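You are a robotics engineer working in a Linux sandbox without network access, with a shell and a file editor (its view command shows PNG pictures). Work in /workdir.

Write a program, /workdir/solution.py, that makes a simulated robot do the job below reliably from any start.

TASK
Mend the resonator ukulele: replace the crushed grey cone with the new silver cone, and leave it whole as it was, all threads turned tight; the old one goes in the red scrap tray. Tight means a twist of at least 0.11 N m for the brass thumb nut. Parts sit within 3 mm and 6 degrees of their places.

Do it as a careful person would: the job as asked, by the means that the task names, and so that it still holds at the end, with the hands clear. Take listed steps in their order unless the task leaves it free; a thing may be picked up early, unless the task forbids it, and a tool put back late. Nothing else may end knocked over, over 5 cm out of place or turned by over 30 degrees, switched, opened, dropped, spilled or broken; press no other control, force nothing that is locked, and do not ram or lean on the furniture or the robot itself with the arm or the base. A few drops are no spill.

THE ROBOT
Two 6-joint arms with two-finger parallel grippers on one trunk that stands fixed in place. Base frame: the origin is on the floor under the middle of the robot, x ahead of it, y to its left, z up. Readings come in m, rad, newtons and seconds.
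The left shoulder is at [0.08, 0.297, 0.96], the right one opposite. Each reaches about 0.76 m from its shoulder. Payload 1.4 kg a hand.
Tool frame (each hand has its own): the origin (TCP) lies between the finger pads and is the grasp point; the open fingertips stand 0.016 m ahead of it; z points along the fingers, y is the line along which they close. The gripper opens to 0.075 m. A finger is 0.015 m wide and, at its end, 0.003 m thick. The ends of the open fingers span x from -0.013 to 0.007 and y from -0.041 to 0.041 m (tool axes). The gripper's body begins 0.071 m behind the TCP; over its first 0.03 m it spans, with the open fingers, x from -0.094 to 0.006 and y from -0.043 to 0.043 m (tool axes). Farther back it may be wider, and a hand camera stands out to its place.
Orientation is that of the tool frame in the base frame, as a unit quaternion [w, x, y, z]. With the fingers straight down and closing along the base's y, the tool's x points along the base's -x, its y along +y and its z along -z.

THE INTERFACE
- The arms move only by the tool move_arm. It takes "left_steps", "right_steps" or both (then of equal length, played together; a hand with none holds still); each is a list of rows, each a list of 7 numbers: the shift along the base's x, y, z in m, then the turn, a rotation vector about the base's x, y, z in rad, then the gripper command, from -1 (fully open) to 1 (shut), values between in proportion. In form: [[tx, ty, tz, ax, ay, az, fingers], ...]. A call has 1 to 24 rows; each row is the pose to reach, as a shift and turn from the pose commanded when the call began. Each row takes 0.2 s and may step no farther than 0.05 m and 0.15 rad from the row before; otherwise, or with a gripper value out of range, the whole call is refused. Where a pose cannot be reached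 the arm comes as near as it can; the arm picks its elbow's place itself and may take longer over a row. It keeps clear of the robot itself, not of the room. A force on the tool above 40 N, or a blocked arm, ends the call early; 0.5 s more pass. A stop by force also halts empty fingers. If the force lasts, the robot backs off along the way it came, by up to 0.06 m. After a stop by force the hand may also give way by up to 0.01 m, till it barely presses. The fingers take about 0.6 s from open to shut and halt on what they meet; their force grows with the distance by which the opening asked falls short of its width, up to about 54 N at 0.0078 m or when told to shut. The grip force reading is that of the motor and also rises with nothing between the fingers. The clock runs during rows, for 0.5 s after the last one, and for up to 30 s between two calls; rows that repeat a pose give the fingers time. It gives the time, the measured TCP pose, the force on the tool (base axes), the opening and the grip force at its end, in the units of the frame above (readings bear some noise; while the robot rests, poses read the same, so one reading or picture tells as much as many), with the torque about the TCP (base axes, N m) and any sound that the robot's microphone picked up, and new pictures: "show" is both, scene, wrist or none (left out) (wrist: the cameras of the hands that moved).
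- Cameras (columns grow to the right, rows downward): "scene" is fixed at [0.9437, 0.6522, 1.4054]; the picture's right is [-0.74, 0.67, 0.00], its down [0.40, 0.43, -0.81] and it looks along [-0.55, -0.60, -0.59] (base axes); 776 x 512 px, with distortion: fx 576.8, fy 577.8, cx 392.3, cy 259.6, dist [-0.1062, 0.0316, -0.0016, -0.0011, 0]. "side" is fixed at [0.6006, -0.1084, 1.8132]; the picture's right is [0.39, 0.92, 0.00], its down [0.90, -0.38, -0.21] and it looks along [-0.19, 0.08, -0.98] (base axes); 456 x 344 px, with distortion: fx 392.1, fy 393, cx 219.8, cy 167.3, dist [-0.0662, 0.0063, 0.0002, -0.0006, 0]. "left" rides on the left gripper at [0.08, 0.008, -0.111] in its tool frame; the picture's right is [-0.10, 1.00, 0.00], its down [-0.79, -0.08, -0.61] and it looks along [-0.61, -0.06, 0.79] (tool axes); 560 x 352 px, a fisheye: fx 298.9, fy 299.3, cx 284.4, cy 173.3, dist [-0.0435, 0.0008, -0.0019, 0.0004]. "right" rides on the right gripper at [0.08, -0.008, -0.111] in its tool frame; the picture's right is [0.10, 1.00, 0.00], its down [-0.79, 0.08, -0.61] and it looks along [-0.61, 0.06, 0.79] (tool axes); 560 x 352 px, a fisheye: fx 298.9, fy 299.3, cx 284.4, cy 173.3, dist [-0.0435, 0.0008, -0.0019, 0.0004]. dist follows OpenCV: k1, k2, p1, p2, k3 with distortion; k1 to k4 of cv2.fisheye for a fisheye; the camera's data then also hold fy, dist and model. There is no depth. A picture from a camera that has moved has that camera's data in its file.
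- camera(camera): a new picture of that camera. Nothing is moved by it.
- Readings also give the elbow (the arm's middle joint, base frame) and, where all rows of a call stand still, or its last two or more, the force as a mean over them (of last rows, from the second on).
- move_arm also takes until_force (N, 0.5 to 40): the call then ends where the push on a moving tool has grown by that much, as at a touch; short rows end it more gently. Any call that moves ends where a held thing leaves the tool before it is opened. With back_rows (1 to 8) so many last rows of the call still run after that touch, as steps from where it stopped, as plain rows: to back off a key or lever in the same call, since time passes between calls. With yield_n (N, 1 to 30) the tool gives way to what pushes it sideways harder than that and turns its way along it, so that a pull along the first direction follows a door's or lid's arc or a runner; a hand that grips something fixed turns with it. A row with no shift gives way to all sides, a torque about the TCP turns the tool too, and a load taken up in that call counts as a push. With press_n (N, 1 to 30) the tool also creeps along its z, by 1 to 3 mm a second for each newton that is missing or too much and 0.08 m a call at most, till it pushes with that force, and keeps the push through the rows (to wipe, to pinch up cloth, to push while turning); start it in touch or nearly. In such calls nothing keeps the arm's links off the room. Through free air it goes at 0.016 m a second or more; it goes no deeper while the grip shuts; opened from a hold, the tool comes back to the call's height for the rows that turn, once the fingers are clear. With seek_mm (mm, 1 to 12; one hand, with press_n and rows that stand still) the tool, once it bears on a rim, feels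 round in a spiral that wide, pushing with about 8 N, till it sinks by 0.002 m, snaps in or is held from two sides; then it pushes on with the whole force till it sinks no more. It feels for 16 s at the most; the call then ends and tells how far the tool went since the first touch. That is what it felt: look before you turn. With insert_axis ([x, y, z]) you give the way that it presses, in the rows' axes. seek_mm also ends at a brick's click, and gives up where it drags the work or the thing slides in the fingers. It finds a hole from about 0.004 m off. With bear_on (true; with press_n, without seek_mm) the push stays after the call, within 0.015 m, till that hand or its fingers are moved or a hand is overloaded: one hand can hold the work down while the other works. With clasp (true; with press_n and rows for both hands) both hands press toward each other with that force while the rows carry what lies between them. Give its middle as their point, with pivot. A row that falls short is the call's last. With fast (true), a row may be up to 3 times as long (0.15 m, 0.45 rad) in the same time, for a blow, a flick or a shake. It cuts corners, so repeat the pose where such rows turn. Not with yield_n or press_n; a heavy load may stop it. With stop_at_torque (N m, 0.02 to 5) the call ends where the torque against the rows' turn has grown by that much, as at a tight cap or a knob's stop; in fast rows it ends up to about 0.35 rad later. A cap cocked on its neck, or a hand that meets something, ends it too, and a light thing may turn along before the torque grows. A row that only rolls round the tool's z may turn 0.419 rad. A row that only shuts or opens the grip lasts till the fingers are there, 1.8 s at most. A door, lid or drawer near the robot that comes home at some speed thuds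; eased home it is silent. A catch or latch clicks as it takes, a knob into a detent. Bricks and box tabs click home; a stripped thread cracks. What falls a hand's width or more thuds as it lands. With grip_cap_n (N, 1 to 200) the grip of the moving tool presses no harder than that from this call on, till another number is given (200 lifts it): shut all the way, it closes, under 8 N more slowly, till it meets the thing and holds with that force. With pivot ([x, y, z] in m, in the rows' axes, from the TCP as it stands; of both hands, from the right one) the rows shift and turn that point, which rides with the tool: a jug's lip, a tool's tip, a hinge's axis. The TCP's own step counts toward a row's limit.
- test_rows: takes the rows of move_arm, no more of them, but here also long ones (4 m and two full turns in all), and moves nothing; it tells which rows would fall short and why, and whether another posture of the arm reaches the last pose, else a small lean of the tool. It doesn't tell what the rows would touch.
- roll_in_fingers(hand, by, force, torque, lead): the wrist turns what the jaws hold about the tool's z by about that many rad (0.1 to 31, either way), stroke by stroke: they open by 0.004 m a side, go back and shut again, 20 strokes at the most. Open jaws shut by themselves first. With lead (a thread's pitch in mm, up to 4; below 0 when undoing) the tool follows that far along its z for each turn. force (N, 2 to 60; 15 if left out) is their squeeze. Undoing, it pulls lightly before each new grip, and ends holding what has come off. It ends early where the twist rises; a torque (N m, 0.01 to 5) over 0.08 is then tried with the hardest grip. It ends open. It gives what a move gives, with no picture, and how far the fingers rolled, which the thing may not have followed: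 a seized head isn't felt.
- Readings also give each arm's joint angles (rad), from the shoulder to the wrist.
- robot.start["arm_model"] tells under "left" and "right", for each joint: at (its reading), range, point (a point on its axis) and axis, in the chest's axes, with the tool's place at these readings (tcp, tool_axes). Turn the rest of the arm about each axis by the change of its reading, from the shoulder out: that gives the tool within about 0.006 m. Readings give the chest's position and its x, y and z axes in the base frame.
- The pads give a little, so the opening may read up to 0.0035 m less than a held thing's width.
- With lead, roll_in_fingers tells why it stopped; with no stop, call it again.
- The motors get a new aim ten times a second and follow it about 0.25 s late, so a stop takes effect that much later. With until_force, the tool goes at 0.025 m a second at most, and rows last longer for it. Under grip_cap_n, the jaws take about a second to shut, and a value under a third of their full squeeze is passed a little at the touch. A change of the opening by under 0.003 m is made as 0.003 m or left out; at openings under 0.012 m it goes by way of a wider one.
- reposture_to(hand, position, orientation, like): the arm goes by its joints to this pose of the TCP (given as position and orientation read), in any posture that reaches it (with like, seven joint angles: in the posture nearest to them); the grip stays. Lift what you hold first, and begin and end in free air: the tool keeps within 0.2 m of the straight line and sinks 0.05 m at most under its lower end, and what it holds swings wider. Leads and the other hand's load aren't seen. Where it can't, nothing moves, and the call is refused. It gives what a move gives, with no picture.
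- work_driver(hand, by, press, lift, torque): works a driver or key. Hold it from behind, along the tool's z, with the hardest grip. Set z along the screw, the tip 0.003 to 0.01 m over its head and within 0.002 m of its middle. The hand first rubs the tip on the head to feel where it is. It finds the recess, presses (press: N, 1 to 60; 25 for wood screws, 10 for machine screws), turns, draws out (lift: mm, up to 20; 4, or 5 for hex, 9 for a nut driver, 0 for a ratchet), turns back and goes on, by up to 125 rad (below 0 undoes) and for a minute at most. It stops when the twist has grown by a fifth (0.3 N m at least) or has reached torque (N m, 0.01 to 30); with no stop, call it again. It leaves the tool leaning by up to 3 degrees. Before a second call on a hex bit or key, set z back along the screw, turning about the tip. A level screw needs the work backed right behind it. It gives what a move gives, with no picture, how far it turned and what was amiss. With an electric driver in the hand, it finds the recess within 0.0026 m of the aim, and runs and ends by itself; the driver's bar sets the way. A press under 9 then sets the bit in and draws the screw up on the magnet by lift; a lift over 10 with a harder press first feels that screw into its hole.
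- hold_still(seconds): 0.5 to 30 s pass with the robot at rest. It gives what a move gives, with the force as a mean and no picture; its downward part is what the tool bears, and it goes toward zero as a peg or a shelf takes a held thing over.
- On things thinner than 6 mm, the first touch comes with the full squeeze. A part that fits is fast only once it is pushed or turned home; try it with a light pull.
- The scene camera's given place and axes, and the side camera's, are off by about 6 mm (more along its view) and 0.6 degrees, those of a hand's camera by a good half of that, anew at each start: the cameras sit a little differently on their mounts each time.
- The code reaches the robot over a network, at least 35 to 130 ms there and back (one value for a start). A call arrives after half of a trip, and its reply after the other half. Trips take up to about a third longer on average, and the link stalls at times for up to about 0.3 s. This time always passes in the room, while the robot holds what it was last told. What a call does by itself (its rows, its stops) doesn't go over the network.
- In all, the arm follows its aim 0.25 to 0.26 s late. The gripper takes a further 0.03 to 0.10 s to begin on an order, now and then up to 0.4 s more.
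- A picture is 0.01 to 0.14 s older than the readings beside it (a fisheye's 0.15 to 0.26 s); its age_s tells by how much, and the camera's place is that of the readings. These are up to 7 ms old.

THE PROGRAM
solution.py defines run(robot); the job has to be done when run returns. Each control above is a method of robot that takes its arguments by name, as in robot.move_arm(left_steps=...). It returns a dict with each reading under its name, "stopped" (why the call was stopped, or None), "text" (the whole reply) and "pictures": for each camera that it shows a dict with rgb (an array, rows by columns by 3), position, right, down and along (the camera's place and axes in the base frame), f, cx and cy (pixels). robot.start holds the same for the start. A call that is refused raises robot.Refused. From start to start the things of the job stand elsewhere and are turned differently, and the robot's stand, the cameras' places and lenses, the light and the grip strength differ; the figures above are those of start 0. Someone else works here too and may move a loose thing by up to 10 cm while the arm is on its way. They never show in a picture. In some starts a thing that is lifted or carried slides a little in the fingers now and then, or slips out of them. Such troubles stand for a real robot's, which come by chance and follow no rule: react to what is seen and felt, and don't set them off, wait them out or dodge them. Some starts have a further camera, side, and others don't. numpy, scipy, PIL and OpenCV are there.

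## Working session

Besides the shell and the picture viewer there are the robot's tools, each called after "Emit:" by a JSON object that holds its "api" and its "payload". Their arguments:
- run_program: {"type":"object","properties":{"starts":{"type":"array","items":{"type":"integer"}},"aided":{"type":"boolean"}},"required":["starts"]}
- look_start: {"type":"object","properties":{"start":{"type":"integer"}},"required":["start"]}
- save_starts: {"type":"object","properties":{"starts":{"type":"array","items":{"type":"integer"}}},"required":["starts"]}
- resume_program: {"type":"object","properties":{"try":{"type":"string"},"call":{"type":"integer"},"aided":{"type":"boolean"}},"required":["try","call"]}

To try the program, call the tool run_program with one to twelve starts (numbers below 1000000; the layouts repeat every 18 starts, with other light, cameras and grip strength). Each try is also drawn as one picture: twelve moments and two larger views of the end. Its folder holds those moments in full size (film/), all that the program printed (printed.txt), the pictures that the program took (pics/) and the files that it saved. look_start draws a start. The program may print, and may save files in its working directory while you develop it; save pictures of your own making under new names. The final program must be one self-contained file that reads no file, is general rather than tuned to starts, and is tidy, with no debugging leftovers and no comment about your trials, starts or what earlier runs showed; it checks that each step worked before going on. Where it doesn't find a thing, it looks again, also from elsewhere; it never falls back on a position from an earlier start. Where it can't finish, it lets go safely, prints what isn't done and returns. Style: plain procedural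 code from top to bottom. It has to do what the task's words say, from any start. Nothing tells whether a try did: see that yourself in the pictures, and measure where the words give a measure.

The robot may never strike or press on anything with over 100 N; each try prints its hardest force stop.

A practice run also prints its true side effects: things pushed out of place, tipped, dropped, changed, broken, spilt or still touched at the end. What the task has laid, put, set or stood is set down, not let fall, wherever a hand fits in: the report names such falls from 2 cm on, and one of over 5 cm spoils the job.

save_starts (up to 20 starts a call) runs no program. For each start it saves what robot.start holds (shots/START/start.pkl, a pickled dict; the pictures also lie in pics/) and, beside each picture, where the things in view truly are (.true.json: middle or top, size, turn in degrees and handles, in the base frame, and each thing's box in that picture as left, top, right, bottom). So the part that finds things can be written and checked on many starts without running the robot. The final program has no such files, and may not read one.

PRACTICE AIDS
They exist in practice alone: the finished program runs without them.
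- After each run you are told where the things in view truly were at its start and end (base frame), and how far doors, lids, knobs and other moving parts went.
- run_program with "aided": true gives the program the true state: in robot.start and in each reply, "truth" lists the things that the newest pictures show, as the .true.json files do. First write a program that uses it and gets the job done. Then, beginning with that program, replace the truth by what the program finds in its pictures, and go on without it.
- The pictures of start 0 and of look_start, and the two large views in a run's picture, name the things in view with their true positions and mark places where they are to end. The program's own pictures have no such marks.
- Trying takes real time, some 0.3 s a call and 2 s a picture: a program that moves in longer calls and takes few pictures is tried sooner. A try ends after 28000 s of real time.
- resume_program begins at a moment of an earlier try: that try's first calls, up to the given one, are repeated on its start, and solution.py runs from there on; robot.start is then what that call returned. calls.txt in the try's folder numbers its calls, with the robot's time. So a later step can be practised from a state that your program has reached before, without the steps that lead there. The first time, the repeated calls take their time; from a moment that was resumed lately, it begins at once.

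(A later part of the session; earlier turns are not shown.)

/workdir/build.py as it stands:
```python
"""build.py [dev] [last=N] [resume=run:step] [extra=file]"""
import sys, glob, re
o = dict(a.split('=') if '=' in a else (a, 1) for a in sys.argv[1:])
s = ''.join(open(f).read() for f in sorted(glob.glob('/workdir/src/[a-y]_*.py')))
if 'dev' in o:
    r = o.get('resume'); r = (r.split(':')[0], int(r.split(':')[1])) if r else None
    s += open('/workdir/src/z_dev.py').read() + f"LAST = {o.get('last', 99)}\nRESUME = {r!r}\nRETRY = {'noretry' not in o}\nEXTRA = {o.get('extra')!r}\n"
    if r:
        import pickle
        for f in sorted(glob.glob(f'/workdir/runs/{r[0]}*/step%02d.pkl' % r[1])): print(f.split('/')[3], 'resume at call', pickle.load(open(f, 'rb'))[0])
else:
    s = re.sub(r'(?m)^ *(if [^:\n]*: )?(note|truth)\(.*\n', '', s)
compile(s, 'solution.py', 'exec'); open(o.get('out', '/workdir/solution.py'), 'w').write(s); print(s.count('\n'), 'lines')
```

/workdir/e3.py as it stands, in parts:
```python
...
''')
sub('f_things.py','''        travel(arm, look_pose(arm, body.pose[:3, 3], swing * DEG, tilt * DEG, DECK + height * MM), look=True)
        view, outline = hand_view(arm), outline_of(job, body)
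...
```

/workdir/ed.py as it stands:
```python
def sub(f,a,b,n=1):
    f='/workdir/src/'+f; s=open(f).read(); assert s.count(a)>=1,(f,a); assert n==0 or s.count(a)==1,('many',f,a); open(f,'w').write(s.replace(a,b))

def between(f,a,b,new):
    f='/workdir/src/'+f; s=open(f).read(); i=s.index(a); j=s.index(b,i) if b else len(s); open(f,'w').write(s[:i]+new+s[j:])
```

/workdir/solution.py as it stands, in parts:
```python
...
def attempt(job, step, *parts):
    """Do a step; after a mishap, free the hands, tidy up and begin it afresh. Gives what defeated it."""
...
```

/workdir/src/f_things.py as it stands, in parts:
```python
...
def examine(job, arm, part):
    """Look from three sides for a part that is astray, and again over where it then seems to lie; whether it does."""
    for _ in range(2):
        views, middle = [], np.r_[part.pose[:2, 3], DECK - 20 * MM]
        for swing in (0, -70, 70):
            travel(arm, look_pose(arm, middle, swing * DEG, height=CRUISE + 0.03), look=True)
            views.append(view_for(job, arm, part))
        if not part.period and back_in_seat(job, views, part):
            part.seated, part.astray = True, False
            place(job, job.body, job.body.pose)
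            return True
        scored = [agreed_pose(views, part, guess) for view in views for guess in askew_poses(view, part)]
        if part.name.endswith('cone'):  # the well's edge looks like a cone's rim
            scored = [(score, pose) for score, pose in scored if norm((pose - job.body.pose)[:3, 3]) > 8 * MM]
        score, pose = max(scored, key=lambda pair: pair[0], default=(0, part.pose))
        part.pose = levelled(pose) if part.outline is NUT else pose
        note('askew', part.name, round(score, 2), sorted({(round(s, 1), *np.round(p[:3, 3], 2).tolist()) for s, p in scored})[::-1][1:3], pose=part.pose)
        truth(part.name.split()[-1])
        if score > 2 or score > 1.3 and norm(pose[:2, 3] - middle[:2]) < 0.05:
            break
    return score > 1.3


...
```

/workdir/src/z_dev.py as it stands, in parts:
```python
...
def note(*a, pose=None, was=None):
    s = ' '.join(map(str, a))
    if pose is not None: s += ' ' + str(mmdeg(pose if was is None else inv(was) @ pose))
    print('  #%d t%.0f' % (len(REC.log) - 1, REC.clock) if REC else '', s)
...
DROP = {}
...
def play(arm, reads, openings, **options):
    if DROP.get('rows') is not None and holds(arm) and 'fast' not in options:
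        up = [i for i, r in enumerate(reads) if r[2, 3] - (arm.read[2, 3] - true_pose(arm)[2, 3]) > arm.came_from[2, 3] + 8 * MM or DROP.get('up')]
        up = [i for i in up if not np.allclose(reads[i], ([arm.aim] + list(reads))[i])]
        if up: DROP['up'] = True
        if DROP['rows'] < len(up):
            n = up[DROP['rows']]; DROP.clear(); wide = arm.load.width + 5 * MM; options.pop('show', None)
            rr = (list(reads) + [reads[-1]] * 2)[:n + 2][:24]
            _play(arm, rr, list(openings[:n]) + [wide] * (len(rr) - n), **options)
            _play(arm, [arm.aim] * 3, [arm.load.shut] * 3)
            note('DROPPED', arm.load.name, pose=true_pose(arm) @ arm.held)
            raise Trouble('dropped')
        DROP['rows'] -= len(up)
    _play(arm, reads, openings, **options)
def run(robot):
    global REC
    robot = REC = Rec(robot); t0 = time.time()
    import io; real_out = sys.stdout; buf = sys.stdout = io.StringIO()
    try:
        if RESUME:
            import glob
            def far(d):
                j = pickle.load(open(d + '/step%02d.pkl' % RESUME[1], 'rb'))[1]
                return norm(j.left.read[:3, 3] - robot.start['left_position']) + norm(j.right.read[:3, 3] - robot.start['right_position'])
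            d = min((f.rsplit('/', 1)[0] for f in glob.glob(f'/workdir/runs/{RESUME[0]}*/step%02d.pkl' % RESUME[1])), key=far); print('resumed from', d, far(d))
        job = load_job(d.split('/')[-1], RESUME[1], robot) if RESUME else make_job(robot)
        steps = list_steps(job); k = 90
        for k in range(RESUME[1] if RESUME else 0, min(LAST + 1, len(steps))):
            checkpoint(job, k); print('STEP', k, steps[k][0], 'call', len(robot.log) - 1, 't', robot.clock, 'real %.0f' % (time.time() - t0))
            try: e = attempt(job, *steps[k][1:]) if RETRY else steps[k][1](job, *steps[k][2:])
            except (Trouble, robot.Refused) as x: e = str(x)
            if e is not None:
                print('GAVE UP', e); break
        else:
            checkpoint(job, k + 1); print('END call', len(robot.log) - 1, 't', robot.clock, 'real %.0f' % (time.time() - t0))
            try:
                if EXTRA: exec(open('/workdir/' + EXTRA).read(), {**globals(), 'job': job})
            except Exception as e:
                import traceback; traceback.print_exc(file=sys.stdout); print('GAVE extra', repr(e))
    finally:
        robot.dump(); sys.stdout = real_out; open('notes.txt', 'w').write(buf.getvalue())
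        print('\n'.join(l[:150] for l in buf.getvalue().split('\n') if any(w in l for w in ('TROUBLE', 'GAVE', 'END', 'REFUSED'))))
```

Emit:
{"api": "resume_program", "payload": {"try": "035_start1014", "call": 106, "aided": true}}

```text
start 1014: the program ran to its end; ended at 461 s after 49 calls; force stops 0; side effects: none; picture: runs/038_start1014/film.png
truly, at the start (base frame, m): teal resonator ukulele body middle [0.422, 0.066, 0.774], turned -60.0 degrees; new silver cone middle [0.267, 0.285, 0.759], turned -45.0 degrees; round wooden bridge middle [0.403, 0.098, 0.813], turned -60.0 degrees; silver cover plate middle [0.403, 0.098, 0.813], turned -60.0 degrees; brass thumb nut middle [0.36, 0.172, 0.805], turned -60.0 degrees; brass thumb nut middle [0.487, 0.084, 0.805], turned -60.0 degrees; brass thumb nut middle [0.375, 0.018, 0.805], turned -60.0 degrees; crushed grey cone middle [0.403, 0.098, 0.792], turned -60.0 degrees; scrap top [0.629, -0.155, 0.744], turned -58.0 degrees; polishing cloth middle [0.329, 0.441, 0.76], its own corners [[0.363, 0.419, 0.741], [0.367, 0.508, 0.741], [0.385, 0.414, 0.765], [0.218, 0.379, 0.741]], 22% lying open
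truly, at the end (base frame, m): teal resonator ukulele body middle [0.422, 0.066, 0.774], turned -60.0 degrees; new silver cone middle [0.267, 0.285, 0.759], turned -45.0 degrees; round wooden bridge middle [0.417, 0.408, 0.748], turned -73.0 degrees; silver cover plate middle [0.512, 0.294, 0.755], turned -91.0 degrees; brass thumb nut middle [0.375, 0.238, 0.744], turned 172.0 degrees; brass thumb nut middle [0.265, 0.1, 0.744], turned -176.0 degrees; brass thumb nut middle [0.37, 0.339, 0.744], turned -101.0 degrees; crushed grey cone middle [0.403, 0.099, 0.792], turned -60.0 degrees; scrap top [0.629, -0.155, 0.744], turned -58.0 degrees; polishing cloth middle [0.329, 0.441, 0.76], its own corners [[0.363, 0.419, 0.741], [0.367, 0.508, 0.741], [0.385, 0.414, 0.765], [0.218, 0.379, 0.741]], 22% lying open; wax tin middle [0.493, 0.553, 0.76], turned -45.0 degrees; white spray cap middle [0.433, 0.613, 0.759], turned -45.0 degrees; lemon oil middle [0.557, 0.61, 0.778], turned -45.0 degrees; polish spray middle [0.493, 0.674, 0.791], turned -45.0 degrees; wooden care box middle [0.521, 0.637, 0.755], turned -45.0 degrees; knurled cap nut middle [0.198, 0.651, 0.754], turned -45.0 degrees
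  #114 t351 TROUBLE stopped in row 4 (left hand): the held thing left the tool; the commanded pose is now the measured one
END call 155 t 460.5 real 195
```

```bash
cd /workdir; W=170 ./nt 038_start1014 4 5 | head -60
```

```text
STEP 4 take off the cover plate call 106 t 0 real 1
  #107 t340 spot cover plate 1374 of 1787 green 1372
  #107 t340 grip left cover plate swing 61 tilt 10 spare 1 [506. 288. 740.   0.   0.   0.]
  #108 t343 sight body 0.96 473 [-1.9  2.6 -1.4  0.1 -0.   0.2]
  #108 t343 grip left cover plate swing 61 tilt 10 spare 1 [506. 292. 740.   0.   0.   0.]
  #109 t344 sight body 0.95 459 [-0.3 -0.4 -0.7 -0.   0.  -0. ]
  #112 t348 shut cover plate 0.0196 54.0 [ 0.8  0.1  0.3 -0.1  0.2  0.3]
        TRUE plate [0.403, 0.099, 0.835] -60.0  0.82
  #113 t350 sight body 1.0 63 [ 0.3 -0.1  0.7 -0.2 -0.2 -0.4]
  #113 t350 lifted [-0.3  0.5 22.9  0.2  0.5  0.4]
  #113 t350 held cover plate 0.94 377 [ 0.1 -1.1  0.3  0.   0.  -0.1]
  #114 t351 REPLY stopped in row 4 (left hand): the held thing left the tool; the commanded pose is now the measured one ['stopped in row 4 (left hand): the held thing le
  #114 t351 raised: stopped in row 4 (left hand): the held thing left the tool; the commanded pose is now the measured one
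  #114 t351 TROUBLE stopped in row 4 (left hand): the held thing left the tool; the commanded pose is now the measured one
  #121 t368 askew cover plate 2.83 [(np.float64(0.4), 0.42, 0.13, 0.83), (np.float64(0.2), 0.5, 0.14, 0.75)] [424.2 117.1 807.8  -6.5   0.4 -65. ]
        TRUE plate [0.424, 0.122, 0.824] -65.0 6 0.795 | baseplate [0.744, -0.037, 0.747] -45.0  0.74
  #121 t368 grip left cover plate swing 52 tilt 10 spare 1 [514. 288. 740.   0.   0.   0.]
  #122 t400 sight cover plate 0.96 414 [ 0.8 -2.   0.8 -0.2 -0.2 -0.1]
  #125 t404 shut cover plate 0.0196 54.2 [ 0.5 -0.6  1.8 -0.1  0.2 -0. ]
        TRUE plate [0.423, 0.122, 0.836] -65.0 6 0.807
  #126 t405 held cover plate 0.95 373 [-0.   0.4  0.3  0.   0.1  0.1]
  #129 t410 held cover plate 0.95 371 [-0. -0. -0.  0.  0.  0.]
  #129 t410 spot cover plate 0 of 1788 green 0
        TRUE plate [0.512, 0.294, 0.755] -91.0  0.74
  #132 t415 sight cover plate 0.97 425 [-0.5  0.8  1.   0.2  0.4  0.2]
  #143 t438 sight new cone 0.76 116 [ 0.2 -0.7 -0.1  0.6  0.2 -0. ]
  #144 t441 sight body 0.99 139 [ 0.3 -0.  -1.2 -0.1 -0.2  0.3]
        TRUE cone [0.267, 0.285, 0.759] -45.0 1 0.74 | plate [0.512, 0.294, 0.755] -91.0  0.74 | cone [0.403, 0.098, 0.792] -60.0  0.774 | tray [0.629, -0.155, 0.754] -58
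  #145 t444 sight cover plate 0.97 487 [-0.6  0.5 -1.3 -0.   0.3 -0.1]
STEP 5 take off the bridge call 145 t 443.6 real 169
  #145 t444 grip left bridge swing 61 tilt 10 spare 1 [418. 404. 740.   0.   0.   0.]
  #146 t446 sight body 1.0 155 [-0.8  0.6  0.4 -0.1 -0.2  0.4]
  #146 t446 grip left bridge swing 61 tilt 10 spare 1 [418. 404. 740.   0.   0.   0.]
  #147 t448 sight body 1.0 137 [ 0.4 -0.9 -0.4  0.  -0.1 -0.2]
  #150 t451 shut bridge 0.003 54.3 [ 0.8 -0.2  0.2  0.1  0.3  0.2]
        TRUE bridge [0.404, 0.098, 0.827] -60.0  0.819
  #151 t452 sight body 0.99 129 [-0.1 -0.1  1.  -0.  -0.2 -0.1]
  #151 t452 lifted [ 0.3  1.  14.5  0.   0.2  0.1]
  #151 t452 held bridge 0.93 42 [-0.1 -0.3 -0.6  1.7  0.1  0.1]
  #152 t456 held bridge 0.93 42 [ 0.1  0.3 -0.4  0.4 -0.1 -0.1]
  #152 t456 spot bridge 101 of 165 green 94
        TRUE bridge [0.417, 0.408, 0.748] -73.0  0.74
  #155 t460 sight bridge 0.94 79 [-0.2  0.4  0.8  0.1  0.1 -0.2]
END call 155 t 460.5 real 195
```

View /workdir/runs/038_start1014/film.png

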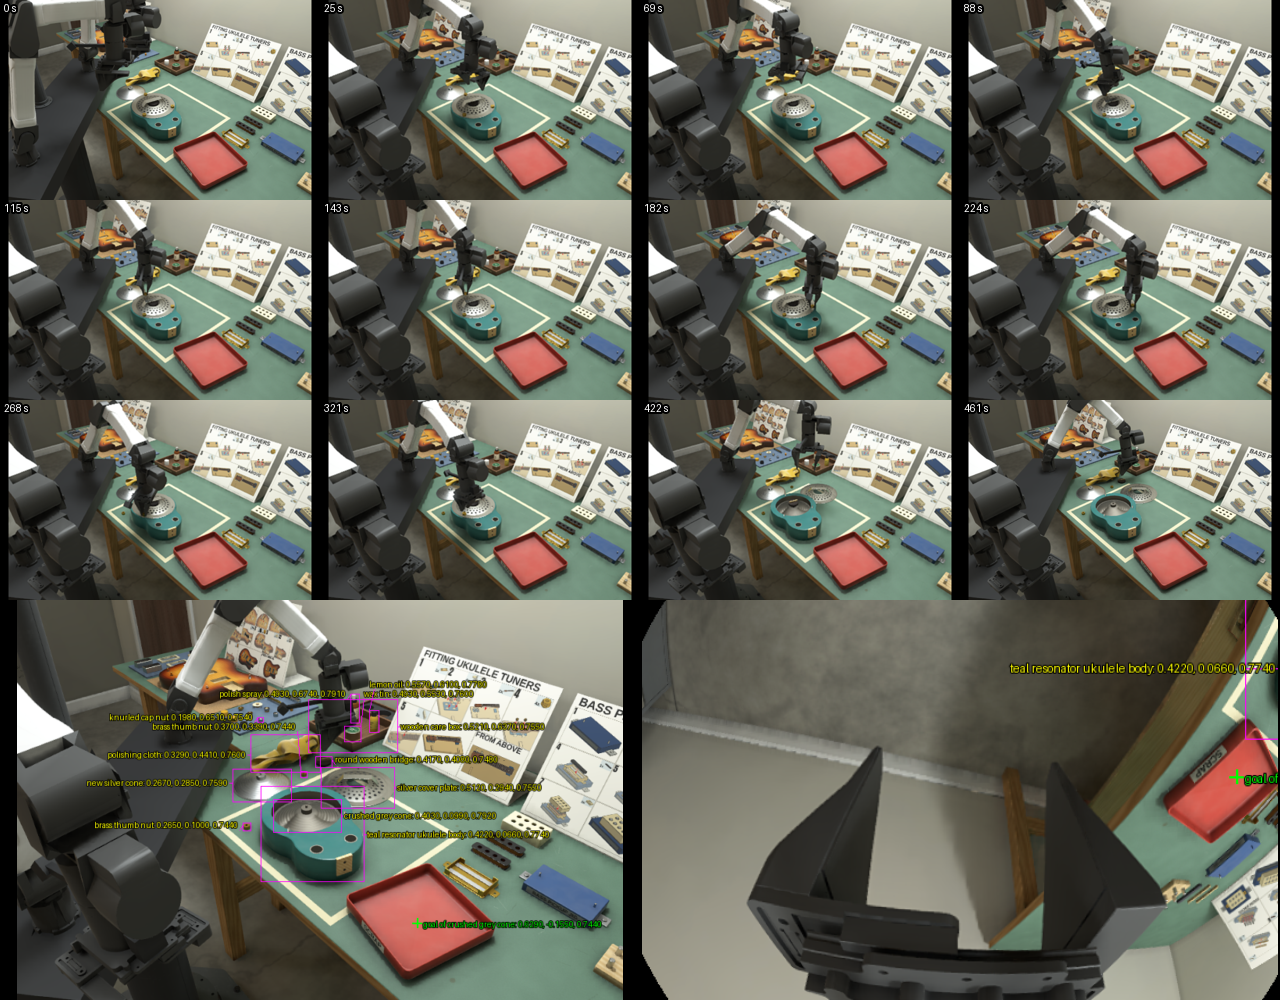

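```bash
cd /workdir && python3 - <<'EOF'
from ed import *
sub('z_dev.py',"            try: e = attempt(","""            DROP.clear()
            if k in DROPS:
                rng = np.random.default_rng(int(robot.start['pictures']['left']['f'] * 1e4 + k) % 2**31); DROP['rows'] = int(rng.integers(*{4: (0, 12), 5: (0, 10), 6: (1, 22), 7: (3, 18), 8: (1, 16), 9: (2, 16)}.get(k, (1, 12)))); note('plan', DROP)
            try: e = attempt(""")
s=open('build.py').read()
s=s.replace("""EXTRA = {o.get('extra')!r}\\n\"""","""EXTRA = {o.get('extra')!r}\\nDROPS = [{o.get('drops', '')}]\\n\"""")
open('build.py','w').write(s)
sub('f_things.py',"sorted({(round(s, 1), *np","sorted({(round(float(s), 1), *np")
sub('z_dev.py',"for w in ('TROUBLE', 'GAVE', 'END', 'REFUSED'))))","for w in ('TROUBLE', 'GAVE', 'END', 'REFUSED')) and 'TROUBLE dropped' not in l))")
EOF
python3 build.py dev drops=4,5,6,7,8,9,12 && tail -6 solution.py
```

```text
1729 lines
        print('\n'.join(l[:150] for l in buf.getvalue().split('\n') if any(w in l for w in ('TROUBLE', 'GAVE', 'END', 'REFUSED')) and 'TROUBLE dropped' not in l))
LAST = 99
RESUME = None
RETRY = True
EXTRA = None
DROPS = [4,5,6,7,8,9,12]
```

Emit:
{"api": "run_program", "payload": {"starts": [36,37,38,39,40,41,43,44,45,48,50,52], "aided": true}}

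```text
start 36: the program ran to its end; ended at 1423 s after 585 calls; force stops 1, the hardest at 40 N; side effects: none; picture: runs/039_start36/film.png
truly, at the start (base frame, m): teal resonator ukulele body middle [0.509, 0.165, 0.774], turned -92.0 degrees; new silver cone middle [0.528, 0.402, 0.758], turned -91.0 degrees; round wooden bridge middle [0.51, 0.203, 0.813], turned -92.0 degrees; silver cover plate middle [0.51, 0.203, 0.813], turned -92.0 degrees; brass thumb nut middle [0.513, 0.288, 0.805], turned -92.0 degrees; brass thumb nut middle [0.573, 0.146, 0.805], turned -92.0 degrees; brass thumb nut middle [0.443, 0.151, 0.805], turned -92.0 degrees; crushed grey cone middle [0.51, 0.203, 0.792], turned -92.0 degrees; scrap top [0.479, -0.241, 0.744], turned -90.0 degrees; red scrap tray middle [0.479, -0.241, 0.754], turned -90.0 degrees
truly, at the end (base frame, m): teal resonator ukulele body middle [0.51, 0.165, 0.774], turned -92.0 degrees; new silver cone middle [0.512, 0.204, 0.792], turned -116.0 degrees; round wooden bridge middle [0.512, 0.204, 0.813], turned -92.0 degrees; silver cover plate middle [0.51, 0.202, 0.813], turned -92.0 degrees; brass thumb nut middle [0.514, 0.288, 0.805], turned -12.0 degrees; brass thumb nut middle [0.574, 0.146, 0.805], turned -44.0 degrees; brass thumb nut middle [0.444, 0.15, 0.805], turned -146.0 degrees; crushed grey cone middle [0.473, -0.243, 0.762], turned -128.0 degrees; scrap top [0.479, -0.241, 0.744], turned -90.0 degrees; red scrap tray middle [0.479, -0.241, 0.754], turned -90.0 degrees; steel pole piece middle [0.634, -0.441, 0.759], turned -90.0 degrees; steel pole piece middle [0.634, -0.475, 0.759], turned -90.0 degrees; steel pole piece middle [0.634, -0.509, 0.759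], turned -90.0 degrees; steel pole piece middle [0.634, -0.543, 0.759], turned -90.0 degrees; pole block middle [0.652, -0.493, 0.747], turned -90.0 degrees; steel pole piece middle [0.67, -0.441, 0.759], turned -90.0 degrees
  #341 t855 TROUBLE stopped in row 1 (left hand): the force on the tool passed its limit at 40 N (the readings are from after the stop); the commanded
END call 585 t 1422.7 real 2894

start 37: the program ran to its end; ended at 1765 s after 654 calls; force stops 0; side effects: none; picture: runs/039_start37/film.png
truly, at the start (base frame, m): teal resonator ukulele body middle [0.485, 0.203, 0.774], turned -64.0 degrees; new silver cone middle [0.229, 0.313, 0.759], turned -42.0 degrees; round wooden bridge middle [0.468, 0.237, 0.813], turned -64.0 degrees; silver cover plate middle [0.468, 0.236, 0.813], turned -64.0 degrees; brass thumb nut middle [0.431, 0.313, 0.805], turned -64.0 degrees; brass thumb nut middle [0.55, 0.216, 0.805], turned -64.0 degrees; brass thumb nut middle [0.433, 0.159, 0.805], turned -64.0 degrees; crushed grey cone middle [0.468, 0.236, 0.792], turned -64.0 degrees; scrap top [0.603, -0.118, 0.744], turned -41.0 degrees; polishing cloth middle [0.293, 0.477, 0.76], its own corners [[0.328, 0.454, 0.741], [0.331, 0.543, 0.741], [0.35, 0.45, 0.765], [0.182, 0.414, 0.741]], 22% lying open; red scrap tray middle [0.603, -0.118, 0.754], turned -41.0 degrees; wax tin middle [0.458, 0.589, 0.76], turned -45.0 degrees
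truly, at the end (base frame, m): teal resonator ukulele body middle [0.486, 0.203, 0.774], turned -64.0 degrees; new silver cone middle [0.47, 0.235, 0.792], turned 2.0 degrees; round wooden bridge middle [0.47, 0.235, 0.813], turned -64.0 degrees; silver cover plate middle [0.47, 0.236, 0.813], turned -64.0 degrees; brass thumb nut middle [0.432, 0.312, 0.805], turned 131.0 degrees; brass thumb nut middle [0.552, 0.216, 0.805], turned -113.0 degrees; brass thumb nut middle [0.435, 0.158, 0.805], turned 107.0 degrees; crushed grey cone middle [0.596, -0.103, 0.762], turned -98.0 degrees; scrap top [0.603, -0.118, 0.744], turned -41.0 degrees; polishing cloth middle [0.293, 0.476, 0.76], its own corners [[0.328, 0.454, 0.741], [0.331, 0.543, 0.741], [0.35, 0.45, 0.765], [0.183, 0.412, 0.741]], 22% lying open; small parts board middle [0.163, 0.771, 0.75], turned -45.0 degrees; wooden care box middle [0.486, 0.673, 0.755], turned -45.0 degrees
  #597 t1635 TROUBLE the thumb nut does not go into its seat
END call 654 t 1765.0 real 3574

start 38: the program ran to its end; ended at 1377 s after 542 calls; force stops 0; side effects: none; picture: runs/039_start38/film.png
truly, at the start (base frame, m): teal resonator ukulele body middle [0.372, 0.068, 0.774], turned -92.0 degrees; new silver cone middle [0.311, 0.325, 0.758], turned -91.0 degrees; round wooden bridge middle [0.374, 0.106, 0.813], turned -92.0 degrees; silver cover plate middle [0.374, 0.106, 0.813], turned -92.0 degrees; brass thumb nut middle [0.377, 0.191, 0.805], turned -92.0 degrees; brass thumb nut middle [0.436, 0.048, 0.805], turned -92.0 degrees; brass thumb nut middle [0.306, 0.054, 0.805], turned -92.0 degrees; crushed grey cone middle [0.374, 0.106, 0.792], turned -92.0 degrees; scrap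 top [0.323, -0.22, 0.744], turned -94.0 degrees; red scrap tray middle [0.323, -0.22, 0.754], turned -94.0 degrees; brass baseplate middle [0.5, -0.202, 0.747], turned -90.0 degrees; wound coil middle [0.585, -0.192, 0.746], turned -90.0 degrees; polishing cloth middle [0.544, 0.43, 0.76], its own corners [[0.553, 0.39, 0.741], [0.618, 0.45, 0.741], [0.565, 0.371, 0.765], [0.422, 0.464, 0.741]], 22% lying open; wound coil middle [0.643, -0.192, 0.746], turned -90.0 degrees
truly, at the end (base frame, m): teal resonator ukulele body middle [0.372, 0.068, 0.774], turned -93.0 degrees; new silver cone middle [0.374, 0.106, 0.792], turned -129.0 degrees; round wooden bridge middle [0.374, 0.105, 0.813], turned -92.0 degrees; silver cover plate middle [0.374, 0.105, 0.813], turned -93.0 degrees; brass thumb nut middle [0.378, 0.191, 0.805], turned -76.0 degrees; brass thumb nut middle [0.437, 0.048, 0.805], turned -86.0 degrees; brass thumb nut middle [0.306, 0.054, 0.805], turned -59.0 degrees; crushed grey cone middle [0.318, -0.217, 0.762], turned -121.0 degrees; scrap top [0.324, -0.22, 0.744], turned -94.0 degrees; steel pole piece middle [0.484, -0.491, 0.759], turned -90.0 degrees; steel pole piece middle [0.484, -0.525, 0.759], turned -90.0 degrees; steel pole piece middle [0.484, -0.559, 0.759], turned -90.0 degrees; red scrap tray middle [0.324, -0.22, 0.754], turned -94.0 degrees; steel pole piece middle [0.484, -0.593, 0.759], turned -90.0 degrees; steel pole piece middle [0.52, -0.491, 0.759], turned -90.0 degrees; pole block middle [0.502, -0.542, 0.747], turned -90.0 degrees
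  #281 t739 TROUBLE stopped in row 7 (left hand): the held thing left the tool; the commanded pose is now the measured one
  #289 t765 TROUBLE the bridge is no longer where it was
END call 542 t 1376.7 real 2622

start 39: the program ran to its end; ended at 1506 s after 579 calls; force stops 0; side effects: none; picture: runs/039_start39/film.png
truly, at the start (base frame, m): teal resonator ukulele body middle [0.456, 0.108, 0.774], turned -81.0 degrees; new silver cone middle [0.311, 0.375, 0.758], turned -96.0 degrees; round wooden bridge middle [0.45, 0.145, 0.813], turned -81.0 degrees; silver cover plate middle [0.45, 0.145, 0.813], turned -81.0 degrees; brass thumb nut middle [0.437, 0.229, 0.805], turned -81.0 degrees; brass thumb nut middle [0.523, 0.101, 0.805], turned -81.0 degrees; brass thumb nut middle [0.394, 0.081, 0.805], turned -81.0 degrees; crushed grey cone middle [0.45, 0.145, 0.792], turned -81.0 degrees; scrap top [0.32, -0.267, 0.744], turned -82.0 degrees; red scrap tray middle [0.32, -0.267, 0.754], turned -82.0 degrees; brass baseplate middle [0.5, -0.202, 0.747], turned -90.0 degrees; polishing cloth middle [0.544, 0.43, 0.76], its own corners [[0.553, 0.39, 0.741], [0.618, 0.45, 0.741], [0.566, 0.371, 0.765], [0.422, 0.464, 0.741]], 22% lying open; wound coil middle [0.585, -0.193, 0.746], turned -90.0 degrees
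truly, at the end (base frame, m): teal resonator ukulele body middle [0.457, 0.108, 0.774], turned -82.0 degrees; new silver cone middle [0.451, 0.144, 0.792], turned -124.0 degrees; round wooden bridge middle [0.45, 0.145, 0.813], turned -82.0 degrees; silver cover plate middle [0.452, 0.144, 0.813], turned -82.0 degrees; brass thumb nut middle [0.439, 0.229, 0.805], turned 121.0 degrees; brass thumb nut middle [0.523, 0.1, 0.805], turned -115.0 degrees; brass thumb nut middle [0.394, 0.082, 0.805], turned -82.0 degrees; crushed grey cone middle [0.314, -0.27, 0.762], turned -123.0 degrees; scrap top [0.321, -0.268, 0.744], turned -82.0 degrees; red scrap tray middle [0.321, -0.268, 0.754], turned -82.0 degrees; steel pole piece middle [0.484, -0.491, 0.759], turned -90.0 degrees; steel pole piece middle [0.484, -0.525, 0.759], turned -90.0 degrees; steel pole piece middle [0.484, -0.559, 0.759], turned -90.0 degrees; steel pole piece middle [0.52, -0.491, 0.759], turned -90.0 degrees; steel pole piece middle [0.484, -0.593, 0.759], turned -90.0 degrees; polishing cloth middle [0.544, 0.43, 0.76], its own corners [[0.553, 0.39, 0.741], [0.618, 0.45, 0.741], [0.566, 0.371, 0.765], [0.422, 0.464, 0.741]], 22% lying open
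  #104 t334 TROUBLE the thumb nut is not free
END call 579 t 1506.1 real 3094

start 40: the program ran to its end; ended at 1407 s after 381 calls; force stops 0; side effects: none; picture: runs/039_start40/film.png
truly, at the start (base frame, m): teal resonator ukulele body middle [0.451, 0.112, 0.774], turned -98.0 degrees; new silver cone middle [0.49, 0.363, 0.759], turned -90.0 degrees; round wooden bridge middle [0.456, 0.149, 0.813], turned -98.0 degrees; silver cover plate middle [0.456, 0.149, 0.813], turned -98.0 degrees; brass thumb nut middle [0.468, 0.233, 0.805], turned -98.0 degrees; brass thumb nut middle [0.513, 0.086, 0.805], turned -98.0 degrees; brass thumb nut middle [0.384, 0.104, 0.805], turned -98.0 degrees; crushed grey cone middle [0.456, 0.149, 0.792], turned -98.0 degrees; scrap top [0.424, -0.227, 0.744], turned -80.0 degrees; red scrap tray middle [0.424, -0.227, 0.754], turned -80.0 degrees; brass baseplate middle [0.6, -0.202, 0.747], turned -90.0 degrees
truly, at the end (base frame, m): teal resonator ukulele body middle [0.452, 0.112, 0.774], turned -98.0 degrees; new silver cone middle [0.49, 0.363, 0.759], turned -90.0 degrees; round wooden bridge middle [0.439, 0.213, 0.8], turned -124.0 degrees; silver cover plate middle [0.661, 0.249, 0.755], turned -95.0 degrees; brass thumb nut middle [0.378, 0.268, 0.744], turned 174.0 degrees; brass thumb nut middle [0.377, -0.047, 0.744], turned -90.0 degrees; brass thumb nut middle [0.348, -0.019, 0.744], turned -119.0 degrees; crushed grey cone middle [0.457, 0.149, 0.792], turned -98.0 degrees; scrap top [0.424, -0.227, 0.744], turned -80.0 degrees; red scrap tray middle [0.424, -0.227, 0.754], turned -80.0 degrees; steel pole piece middle [0.584, -0.491, 0.759], turned -90.0 degrees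; steel pole piece middle [0.584, -0.525, 0.759], turned -90.0 degrees; steel pole piece middle [0.584, -0.559, 0.759], turned -90.0 degrees; steel pole piece middle [0.584, -0.593, 0.759], turned -90.0 degrees; pole block middle [0.602, -0.543, 0.747], turned -90.0 degrees; steel pole piece middle [0.62, -0.491, 0.759], turned -90.0 degrees
  #209 t698 TROUBLE the bridge is nowhere to be seen
  #265 t932 TROUBLE the bridge is nowhere to be seen
  #321 t1168 TROUBLE the bridge is nowhere to be seen
  #377 t1395 TROUBLE the bridge is nowhere to be seen
GAVE UP the bridge is nowhere to be seen

start 41: the program ran to its end; ended at 635 s after 213 calls; force stops 0; side effects: none; picture: runs/039_start41/film.png
truly, at the start (base frame, m): teal resonator ukulele body middle [0.48, 0.099, 0.774], turned -120.0 degrees; new silver cone middle [0.49, 0.363, 0.759], turned -90.0 degrees; round wooden bridge middle [0.499, 0.131, 0.813], turned -120.0 degrees; silver cover plate middle [0.499, 0.131, 0.813], turned -120.0 degrees; brass thumb nut middle [0.541, 0.205, 0.805], turned -120.0 degrees; brass thumb nut middle [0.527, 0.051, 0.805], turned -120.0 degrees; brass thumb nut middle [0.415, 0.117, 0.805], turned -120.0 degrees; crushed grey cone middle [0.499, 0.131, 0.792], turned -120.0 degrees; scrap top [0.44, -0.285, 0.744], turned -87.0 degrees; red scrap tray middle [0.44, -0.285, 0.754], turned -87.0 degrees; brass baseplate middle [0.6, -0.202, 0.747], turned -90.0 degrees; polishing cloth middle [0.644, 0.43, 0.76], its own corners [[0.653, 0.39, 0.741], [0.718, 0.45, 0.741], [0.666, 0.371, 0.765], [0.522, 0.464, 0.741]], 22% lying open; wound coil middle [0.685, -0.193, 0.746], turned -90.0 degrees
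truly, at the end (base frame, m): teal resonator ukulele body middle [0.48, 0.098, 0.774], turned -120.0 degrees; new silver cone middle [0.49, 0.363, 0.759], turned -90.0 degrees; round wooden bridge middle [0.489, 0.196, 0.801], turned -112.0 degrees; silver cover plate middle [0.342, 0.26, 0.755], turned -98.0 degrees; brass thumb nut middle [0.531, 0.27, 0.744], turned -127.0 degrees; brass thumb nut middle [0.38, -0.039, 0.744], turned 135.0 degrees; brass thumb nut middle [0.356, 0.128, 0.744], turned -175.0 degrees; crushed grey cone middle [0.499, 0.131, 0.792], turned -120.0 degrees; scrap top [0.44, -0.285, 0.744], turned -87.0 degrees; red scrap tray middle [0.44, -0.285, 0.754], turned -87.0 degrees; steel pole piece middle [0.584, -0.491, 0.759], turned -90.0 degrees; steel pole piece middle [0.584, -0.525, 0.759], turned -90.0 degrees; steel pole piece middle [0.584, -0.559, 0.759], turned -90.0 degrees; steel pole piece middle [0.584, -0.593, 0.759], turned -90.0 degrees; pole block middle [0.602, -0.543, 0.747], turned -90.0 degrees; steel pole piece middle [0.62, -0.491, 0.759], turned -90.0 degrees
  #185 t554 TROUBLE the arm did not get where it was sent
  #193 t579 TROUBLE the arm did not get where it was sent
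  #201 t604 TROUBLE the arm did not get where it was sent
  #209 t629 TROUBLE the arm did not get where it was sent
GAVE UP the arm did not get where it was sent

start 43: the program ran to its end; ended at 1695 s after 682 calls; force stops 0; side effects: none; picture: runs/039_start43/film.png
truly, at the start (base frame, m): teal resonator ukulele body middle [0.556, 0.111, 0.774], turned -89.0 degrees; new silver cone middle [0.463, 0.346, 0.758], turned -93.0 degrees; round wooden bridge middle [0.556, 0.149, 0.813], turned -89.0 degrees; silver cover plate middle [0.556, 0.149, 0.813], turned -89.0 degrees; brass thumb nut middle [0.555, 0.234, 0.805], turned -89.0 degrees; brass thumb nut middle [0.621, 0.095, 0.805], turned -89.0 degrees; brass thumb nut middle [0.491, 0.094, 0.805], turned -89.0 degrees; crushed grey cone middle [0.556, 0.149, 0.792], turned -89.0 degrees; scrap top [0.416, -0.256, 0.744], turned -97.0 degrees; red scrap tray middle [0.416, -0.256, 0.754], turned -97.0 degrees; brass baseplate middle [0.6, -0.202, 0.747], turned -90.0 degrees
truly, at the end (base frame, m): teal resonator ukulele body middle [0.557, 0.111, 0.774], turned -89.0 degrees; new silver cone middle [0.556, 0.148, 0.792], turned -120.0 degrees; round wooden bridge middle [0.556, 0.148, 0.813], turned -87.0 degrees; silver cover plate middle [0.556, 0.149, 0.813], turned -89.0 degrees; brass thumb nut middle [0.555, 0.233, 0.805], turned -115.0 degrees; brass thumb nut middle [0.622, 0.094, 0.805], turned -96.0 degrees; brass thumb nut middle [0.492, 0.093, 0.805], turned 139.0 degrees; crushed grey cone middle [0.411, -0.259, 0.762], turned -130.0 degrees; scrap top [0.416, -0.256, 0.744], turned -97.0 degrees; red scrap tray middle [0.416, -0.256, 0.754],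 turned -97.0 degrees; steel pole piece middle [0.584, -0.491, 0.759], turned -90.0 degrees; steel pole piece middle [0.584, -0.525, 0.759], turned -90.0 degrees; steel pole piece middle [0.584, -0.559, 0.759], turned -90.0 degrees; steel pole piece middle [0.584, -0.593, 0.759], turned -90.0 degrees; pole block middle [0.602, -0.542, 0.747], turned -90.0 degrees; steel pole piece middle [0.62, -0.491, 0.759], turned -90.0 degrees
  #491 t1252 TROUBLE the thumb nut is not on its stud
  #590 t1477 TROUBLE the thumb nut is no longer where it was
END call 682 t 1695.0 real 3412

start 44: the program ran to its end; ended at 998 s after 361 calls; force stops 0; side effects: none; picture: runs/039_start44/film.png
truly, at the start (base frame, m): teal resonator ukulele body middle [0.455, 0.149, 0.774], turned -126.0 degrees; new silver cone middle [0.34, 0.413, 0.759], turned -90.0 degrees; round wooden bridge middle [0.477, 0.179, 0.813], turned -126.0 degrees; silver cover plate middle [0.477, 0.179, 0.813], turned -126.0 degrees; brass thumb nut middle [0.526, 0.248, 0.805], turned -126.0 degrees; brass thumb nut middle [0.497, 0.097, 0.805], turned -126.0 degrees; brass thumb nut middle [0.392, 0.173, 0.805], turned -126.0 degrees; crushed grey cone middle [0.477, 0.179, 0.792], turned -126.0 degrees; scrap top [0.278, -0.208, 0.744], turned -78.0 degrees; red scrap tray middle [0.278, -0.208, 0.754], turned -78.0 degrees; brass baseplate middle [0.45, -0.152, 0.747], turned -90.0 degrees; polishing cloth middle [0.494, 0.48, 0.76], its own corners [[0.503, 0.44, 0.741], [0.568, 0.5, 0.741], [0.515, 0.421, 0.765], [0.372, 0.514, 0.741]], 22% lying open; wound coil middle [0.535, -0.142, 0.746], turned -90.0 degrees; wound coil middle [0.593, -0.142, 0.746], turned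 -90.0 degrees; wax tin middle [0.69, 0.443, 0.76], turned -90.0 degrees
truly, at the end (base frame, m): teal resonator ukulele body middle [0.455, 0.148, 0.774], turned -126.0 degrees; new silver cone middle [0.477, 0.178, 0.792], turned -123.0 degrees; round wooden bridge middle [0.477, 0.178, 0.813], turned -126.0 degrees; silver cover plate middle [0.283, 0.244, 0.755], turned -123.0 degrees; brass thumb nut middle [0.448, 0.322, 0.744], turned 93.0 degrees; brass thumb nut middle [0.391, -0.007, 0.744], turned -156.0 degrees; brass thumb nut middle [0.306, 0.118, 0.744], turned 165.0 degrees; crushed grey cone middle [0.271, -0.204, 0.762], turned -170.0 degrees; scrap top [0.278, -0.208, 0.744], turned -78.0 degrees; steel pole piece middle [0.434, -0.441, 0.759], turned -90.0 degrees; steel pole piece middle [0.434, -0.475, 0.759], turned -90.0 degrees; steel pole piece middle [0.434, -0.509, 0.759], turned -90.0 degrees; steel pole piece middle [0.434, -0.543, 0.759], turned -90.0 degrees; pole block middle [0.452, -0.492, 0.747], turned -90.0 degrees; steel pole piece middle [0.47, -0.441, 0.759], turned -90.0 degrees; steel pole piece middle [0.47, -0.475, 0.759], turned -90.0 degrees
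  #336 t836 TROUBLE the cover plate cannot be taken where it is to go
  #343 t878 TROUBLE the cover plate cannot be taken where it is to go
  #350 t920 TROUBLE the cover plate cannot be taken where it is to go
  #357 t965 TROUBLE the cover plate cannot be taken where it is to go
GAVE UP the cover plate cannot be taken where it is to go

start 45: the program ran to its end; ended at 1375 s after 545 calls; force stops 0; side effects: none; picture: runs/039_start45/film.png
truly, at the start (base frame, m): teal resonator ukulele body middle [0.482, 0.104, 0.774], turned -54.0 degrees; new silver cone middle [0.423, 0.374, 0.758], turned -82.0 degrees; round wooden bridge middle [0.46, 0.134, 0.813], turned -54.0 degrees; silver cover plate middle [0.46, 0.134, 0.813], turned -54.0 degrees; brass thumb nut middle [0.41, 0.203, 0.805], turned -54.0 degrees; brass thumb nut middle [0.545, 0.128, 0.805], turned -54.0 degrees; brass thumb nut middle [0.44, 0.052, 0.805], turned -54.0 degrees; crushed grey cone middle [0.46, 0.134, 0.792], turned -54.0 degrees; scrap top [0.423, -0.211, 0.744], turned -90.0 degrees; red scrap tray middle [0.423, -0.211, 0.754], turned -90.0 degrees; brass baseplate middle [0.6, -0.202, 0.747], turned -90.0 degrees
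truly, at the end (base frame, m): teal resonator ukulele body middle [0.482, 0.104, 0.774], turned -54.0 degrees; new silver cone middle [0.46, 0.134, 0.792], turned -108.0 degrees; round wooden bridge middle [0.46, 0.134, 0.813], turned -53.0 degrees; silver cover plate middle [0.46, 0.134, 0.813], turned -54.0 degrees; brass thumb nut middle [0.41, 0.202, 0.805], turned 61.0 degrees; brass thumb nut middle [0.545, 0.128, 0.805], turned -81.0 degrees; brass thumb nut middle [0.44, 0.051, 0.805], turned 0.0 degrees; crushed grey cone middle [0.419, -0.215, 0.762], turned -93.0 degrees; scrap top [0.424, -0.211, 0.744], turned -90.0 degrees; red scrap tray middle [0.424, -0.211, 0.754], turned -90.0 degrees; steel pole piece middle [0.584, -0.491, 0.759], turned -90.0 degrees; steel pole piece middle [0.584, -0.525, 0.759], turned -90.0 degrees; steel pole piece middle [0.584, -0.559, 0.759], turned -90.0 degrees; steel pole piece middle [0.584, -0.593, 0.759], turned -90.0 degrees; pole block middle [0.602, -0.543, 0.747], turned -90.0 degrees; steel pole piece middle [0.62, -0.491, 0.759], turned -90.0 degrees
END call 545 t 1375.2 real 2714

start 48: the program ran to its end; ended at 1432 s after 548 calls; force stops 0; side effects: none; picture: runs/039_start48/film.png
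truly, at the start (base frame, m): teal resonator ukulele body middle [0.451, 0.112, 0.774], turned -55.0 degrees; new silver cone middle [0.238, 0.243, 0.759], turned -45.0 degrees; round wooden bridge middle [0.429, 0.143, 0.813], turned -55.0 degrees; silver cover plate middle [0.429, 0.143, 0.813], turned -55.0 degrees; brass thumb nut middle [0.38, 0.212, 0.805], turned -55.0 degrees; brass thumb nut middle [0.514, 0.135, 0.805], turned -55.0 degrees; brass thumb nut middle [0.408, 0.06, 0.805], turned -55.0 degrees; crushed grey cone middle [0.429, 0.143, 0.792], turned -55.0 degrees; scrap top [0.593, -0.19, 0.744], turned -60.0 degrees; polishing cloth middle [0.293, 0.406, 0.76], its own corners [[0.328, 0.383, 0.741], [0.331, 0.473, 0.741], [0.35, 0.379, 0.765], [0.182, 0.344, 0.741]], 22% lying open; wax tin middle [0.458, 0.518, 0.76], turned -45.0 degrees; red scrap tray middle [0.593, -0.19, 0.754], turned -60.0 degrees; white spray cap middle [0.398, 0.578, 0.759], turned -45.0 degrees
truly, at the end (base frame, m): teal resonator ukulele body middle [0.452, 0.112, 0.774], turned -55.0 degrees; new silver cone middle [0.429, 0.142, 0.792], turned -1.0 degrees; round wooden bridge middle [0.429, 0.142, 0.813], turned -54.0 degrees; silver cover plate middle [0.43, 0.142, 0.813], turned -55.0 degrees; brass thumb nut middle [0.381, 0.211, 0.805], turned 114.0 degrees; brass thumb nut middle [0.515, 0.135, 0.805], turned 67.0 degrees; brass thumb nut middle [0.408, 0.06, 0.805], turned 25.0 degrees; crushed grey cone middle [0.585, -0.186, 0.762], turned -87.0 degrees; scrap top [0.594, -0.19, 0.744], turned -60.0 degrees; polishing cloth middle [0.293, 0.406, 0.76], its own corners [[0.328, 0.383, 0.741], [0.331, 0.473, 0.741], [0.35, 0.379, 0.765], [0.183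, 0.344, 0.741]], 22% lying open; wax tin middle [0.458, 0.518, 0.76], turned -45.0 degrees; polish spray middle [0.458, 0.638, 0.791], turned -45.0 degrees; lemon oil middle [0.521, 0.575, 0.778], turned -45.0 degrees; small parts board middle [0.163, 0.7, 0.75], turned -45.0 degrees; wooden care box middle [0.486, 0.602, 0.755], turned -45.0 degrees
END call 548 t 1432.0 real 2778

start 50: the program ran to its end; ended at 1439 s after 563 calls; force stops 0; side effects: none; picture: runs/039_start50/film.png
truly, at the start (base frame, m): teal resonator ukulele body middle [0.479, 0.128, 0.774], turned -91.0 degrees; new silver cone middle [0.49, 0.363, 0.759], turned -90.0 degrees; round wooden bridge middle [0.48, 0.166, 0.813], turned -91.0 degrees; silver cover plate middle [0.48, 0.165, 0.813], turned -91.0 degrees; brass thumb nut middle [0.481, 0.25, 0.805], turned -91.0 degrees; brass thumb nut middle [0.544, 0.11, 0.805], turned -91.0 degrees; brass thumb nut middle [0.414, 0.112, 0.805], turned -91.0 degrees; crushed grey cone middle [0.48, 0.166, 0.792], turned -91.0 degrees; scrap top [0.448, -0.287, 0.744], turned -88.0 degrees; red scrap tray middle [0.448, -0.287, 0.754], turned -88.0 degrees; brass baseplate middle [0.6, -0.202, 0.747], turned -90.0 degrees; polishing cloth middle [0.644, 0.43, 0.76], its own corners [[0.653, 0.39, 0.741], [0.718, 0.45, 0.741], [0.665, 0.371, 0.765], [0.522, 0.464, 0.741]], 22% lying open
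truly, at the end (base frame, m): teal resonator ukulele body middle [0.478, 0.128, 0.774], turned -91.0 degrees; new silver cone middle [0.48, 0.165, 0.792], turned -116.0 degrees; round wooden bridge middle [0.48, 0.165, 0.813], turned -91.0 degrees; silver cover plate middle [0.479, 0.167, 0.813], turned -91.0 degrees; brass thumb nut middle [0.48, 0.251, 0.805], turned -110.0 degrees; brass thumb nut middle [0.543, 0.11, 0.805], turned -138.0 degrees; brass thumb nut middle [0.413, 0.112, 0.805], turned 83.0 degrees; crushed grey cone middle [0.439, -0.29, 0.762], turned -137.0 degrees; scrap top [0.448, -0.287, 0.744], turned -88.0 degrees; red scrap tray middle [0.448, -0.287, 0.754], turned -88.0 degrees; steel pole piece middle [0.584, -0.491, 0.759], turned -90.0 degrees; steel pole piece middle [0.584, -0.525, 0.759], turned -90.0 degrees; steel pole piece middle [0.584, -0.559, 0.759], turned -90.0 degrees; steel pole piece middle [0.584, -0.593, 0.759], turned -90.0 degrees; pole block middle [0.602, -0.542, 0.747], turned -90.0 degrees; steel pole piece middle [0.62, -0.491, 0.759], turned -90.0 degrees
END call 563 t 1439.4 real 2819

start 52: the program ran to its end; ended at 514 s after 158 calls; force stops 0; side effects: none; picture: runs/039_start52/film.png
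truly, at the start (base frame, m): teal resonator ukulele body middle [0.527, 0.084, 0.774], turned -99.0 degrees; new silver cone middle [0.256, 0.408, 0.758], turned -109.0 degrees; round wooden bridge middle [0.533, 0.121, 0.813], turned -99.0 degrees; silver cover plate middle [0.533, 0.121, 0.813], turned -99.0 degrees; brass thumb nut middle [0.546, 0.205, 0.805], turned -99.0 degrees; brass thumb nut middle [0.589, 0.057, 0.805], turned -99.0 degrees; brass thumb nut middle [0.46, 0.077, 0.805], turned -99.0 degrees; crushed grey cone middle [0.533, 0.121, 0.792], turned -99.0 degrees; scrap top [0.301, -0.193, 0.744], turned -88.0 degrees; red scrap tray middle [0.301, -0.193, 0.754], turned -88.0 degrees; brass baseplate middle [0.45, -0.152, 0.747], turned -90.0 degrees; wound coil middle [0.535, -0.143, 0.746], turned -90.0 degrees; wound coil middle [0.593, -0.143, 0.746], turned -90.0 degrees
truly, at the end (base frame, m): teal resonator ukulele body middle [0.529, 0.084, 0.774], turned -98.0 degrees; new silver cone middle [0.256, 0.408, 0.758], turned -109.0 degrees; round wooden bridge middle [0.534, 0.122, 0.813], turned -98.0 degrees; silver cover plate middle [0.534, 0.122, 0.813], turned -98.0 degrees; brass thumb nut middle [0.412, 0.197, 0.744], turned -134.0 degrees; brass thumb nut middle [0.595, 0.052, 0.808], turned -153.0 degrees; brass thumb nut middle [0.462, 0.077, 0.805], turned -98.0 degrees; crushed grey cone middle [0.534, 0.122, 0.792], turned -98.0 degrees; scrap top [0.301, -0.193, 0.744], turned -88.0 degrees; steel pole piece middle [0.434, -0.441, 0.759], turned -90.0 degrees; steel pole piece middle [0.434, -0.475, 0.759], turned -90.0 degrees; steel pole piece middle [0.434, -0.509, 0.759], turned -90.0 degrees; steel pole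 piece middle [0.434, -0.543, 0.759], turned -90.0 degrees; pole block middle [0.452, -0.493, 0.747], turned -90.0 degrees; steel pole piece middle [0.47, -0.441, 0.759], turned -90.0 degrees; steel pole piece middle [0.47, -0.475, 0.759], turned -90.0 degrees
  #87 t273 TROUBLE the thumb nut is not on its stud
  #98 t308 TROUBLE the thumb nut is no longer where it was
  #120 t381 TROUBLE the thumb nut cannot be taken where it is to go
  #145 t474 TROUBLE the thumb nut cannot be taken where it is to go
  #153 t504 TROUBLE the thumb nut is no longer where it was
GAVE UP the thumb nut is no longer where it was
```

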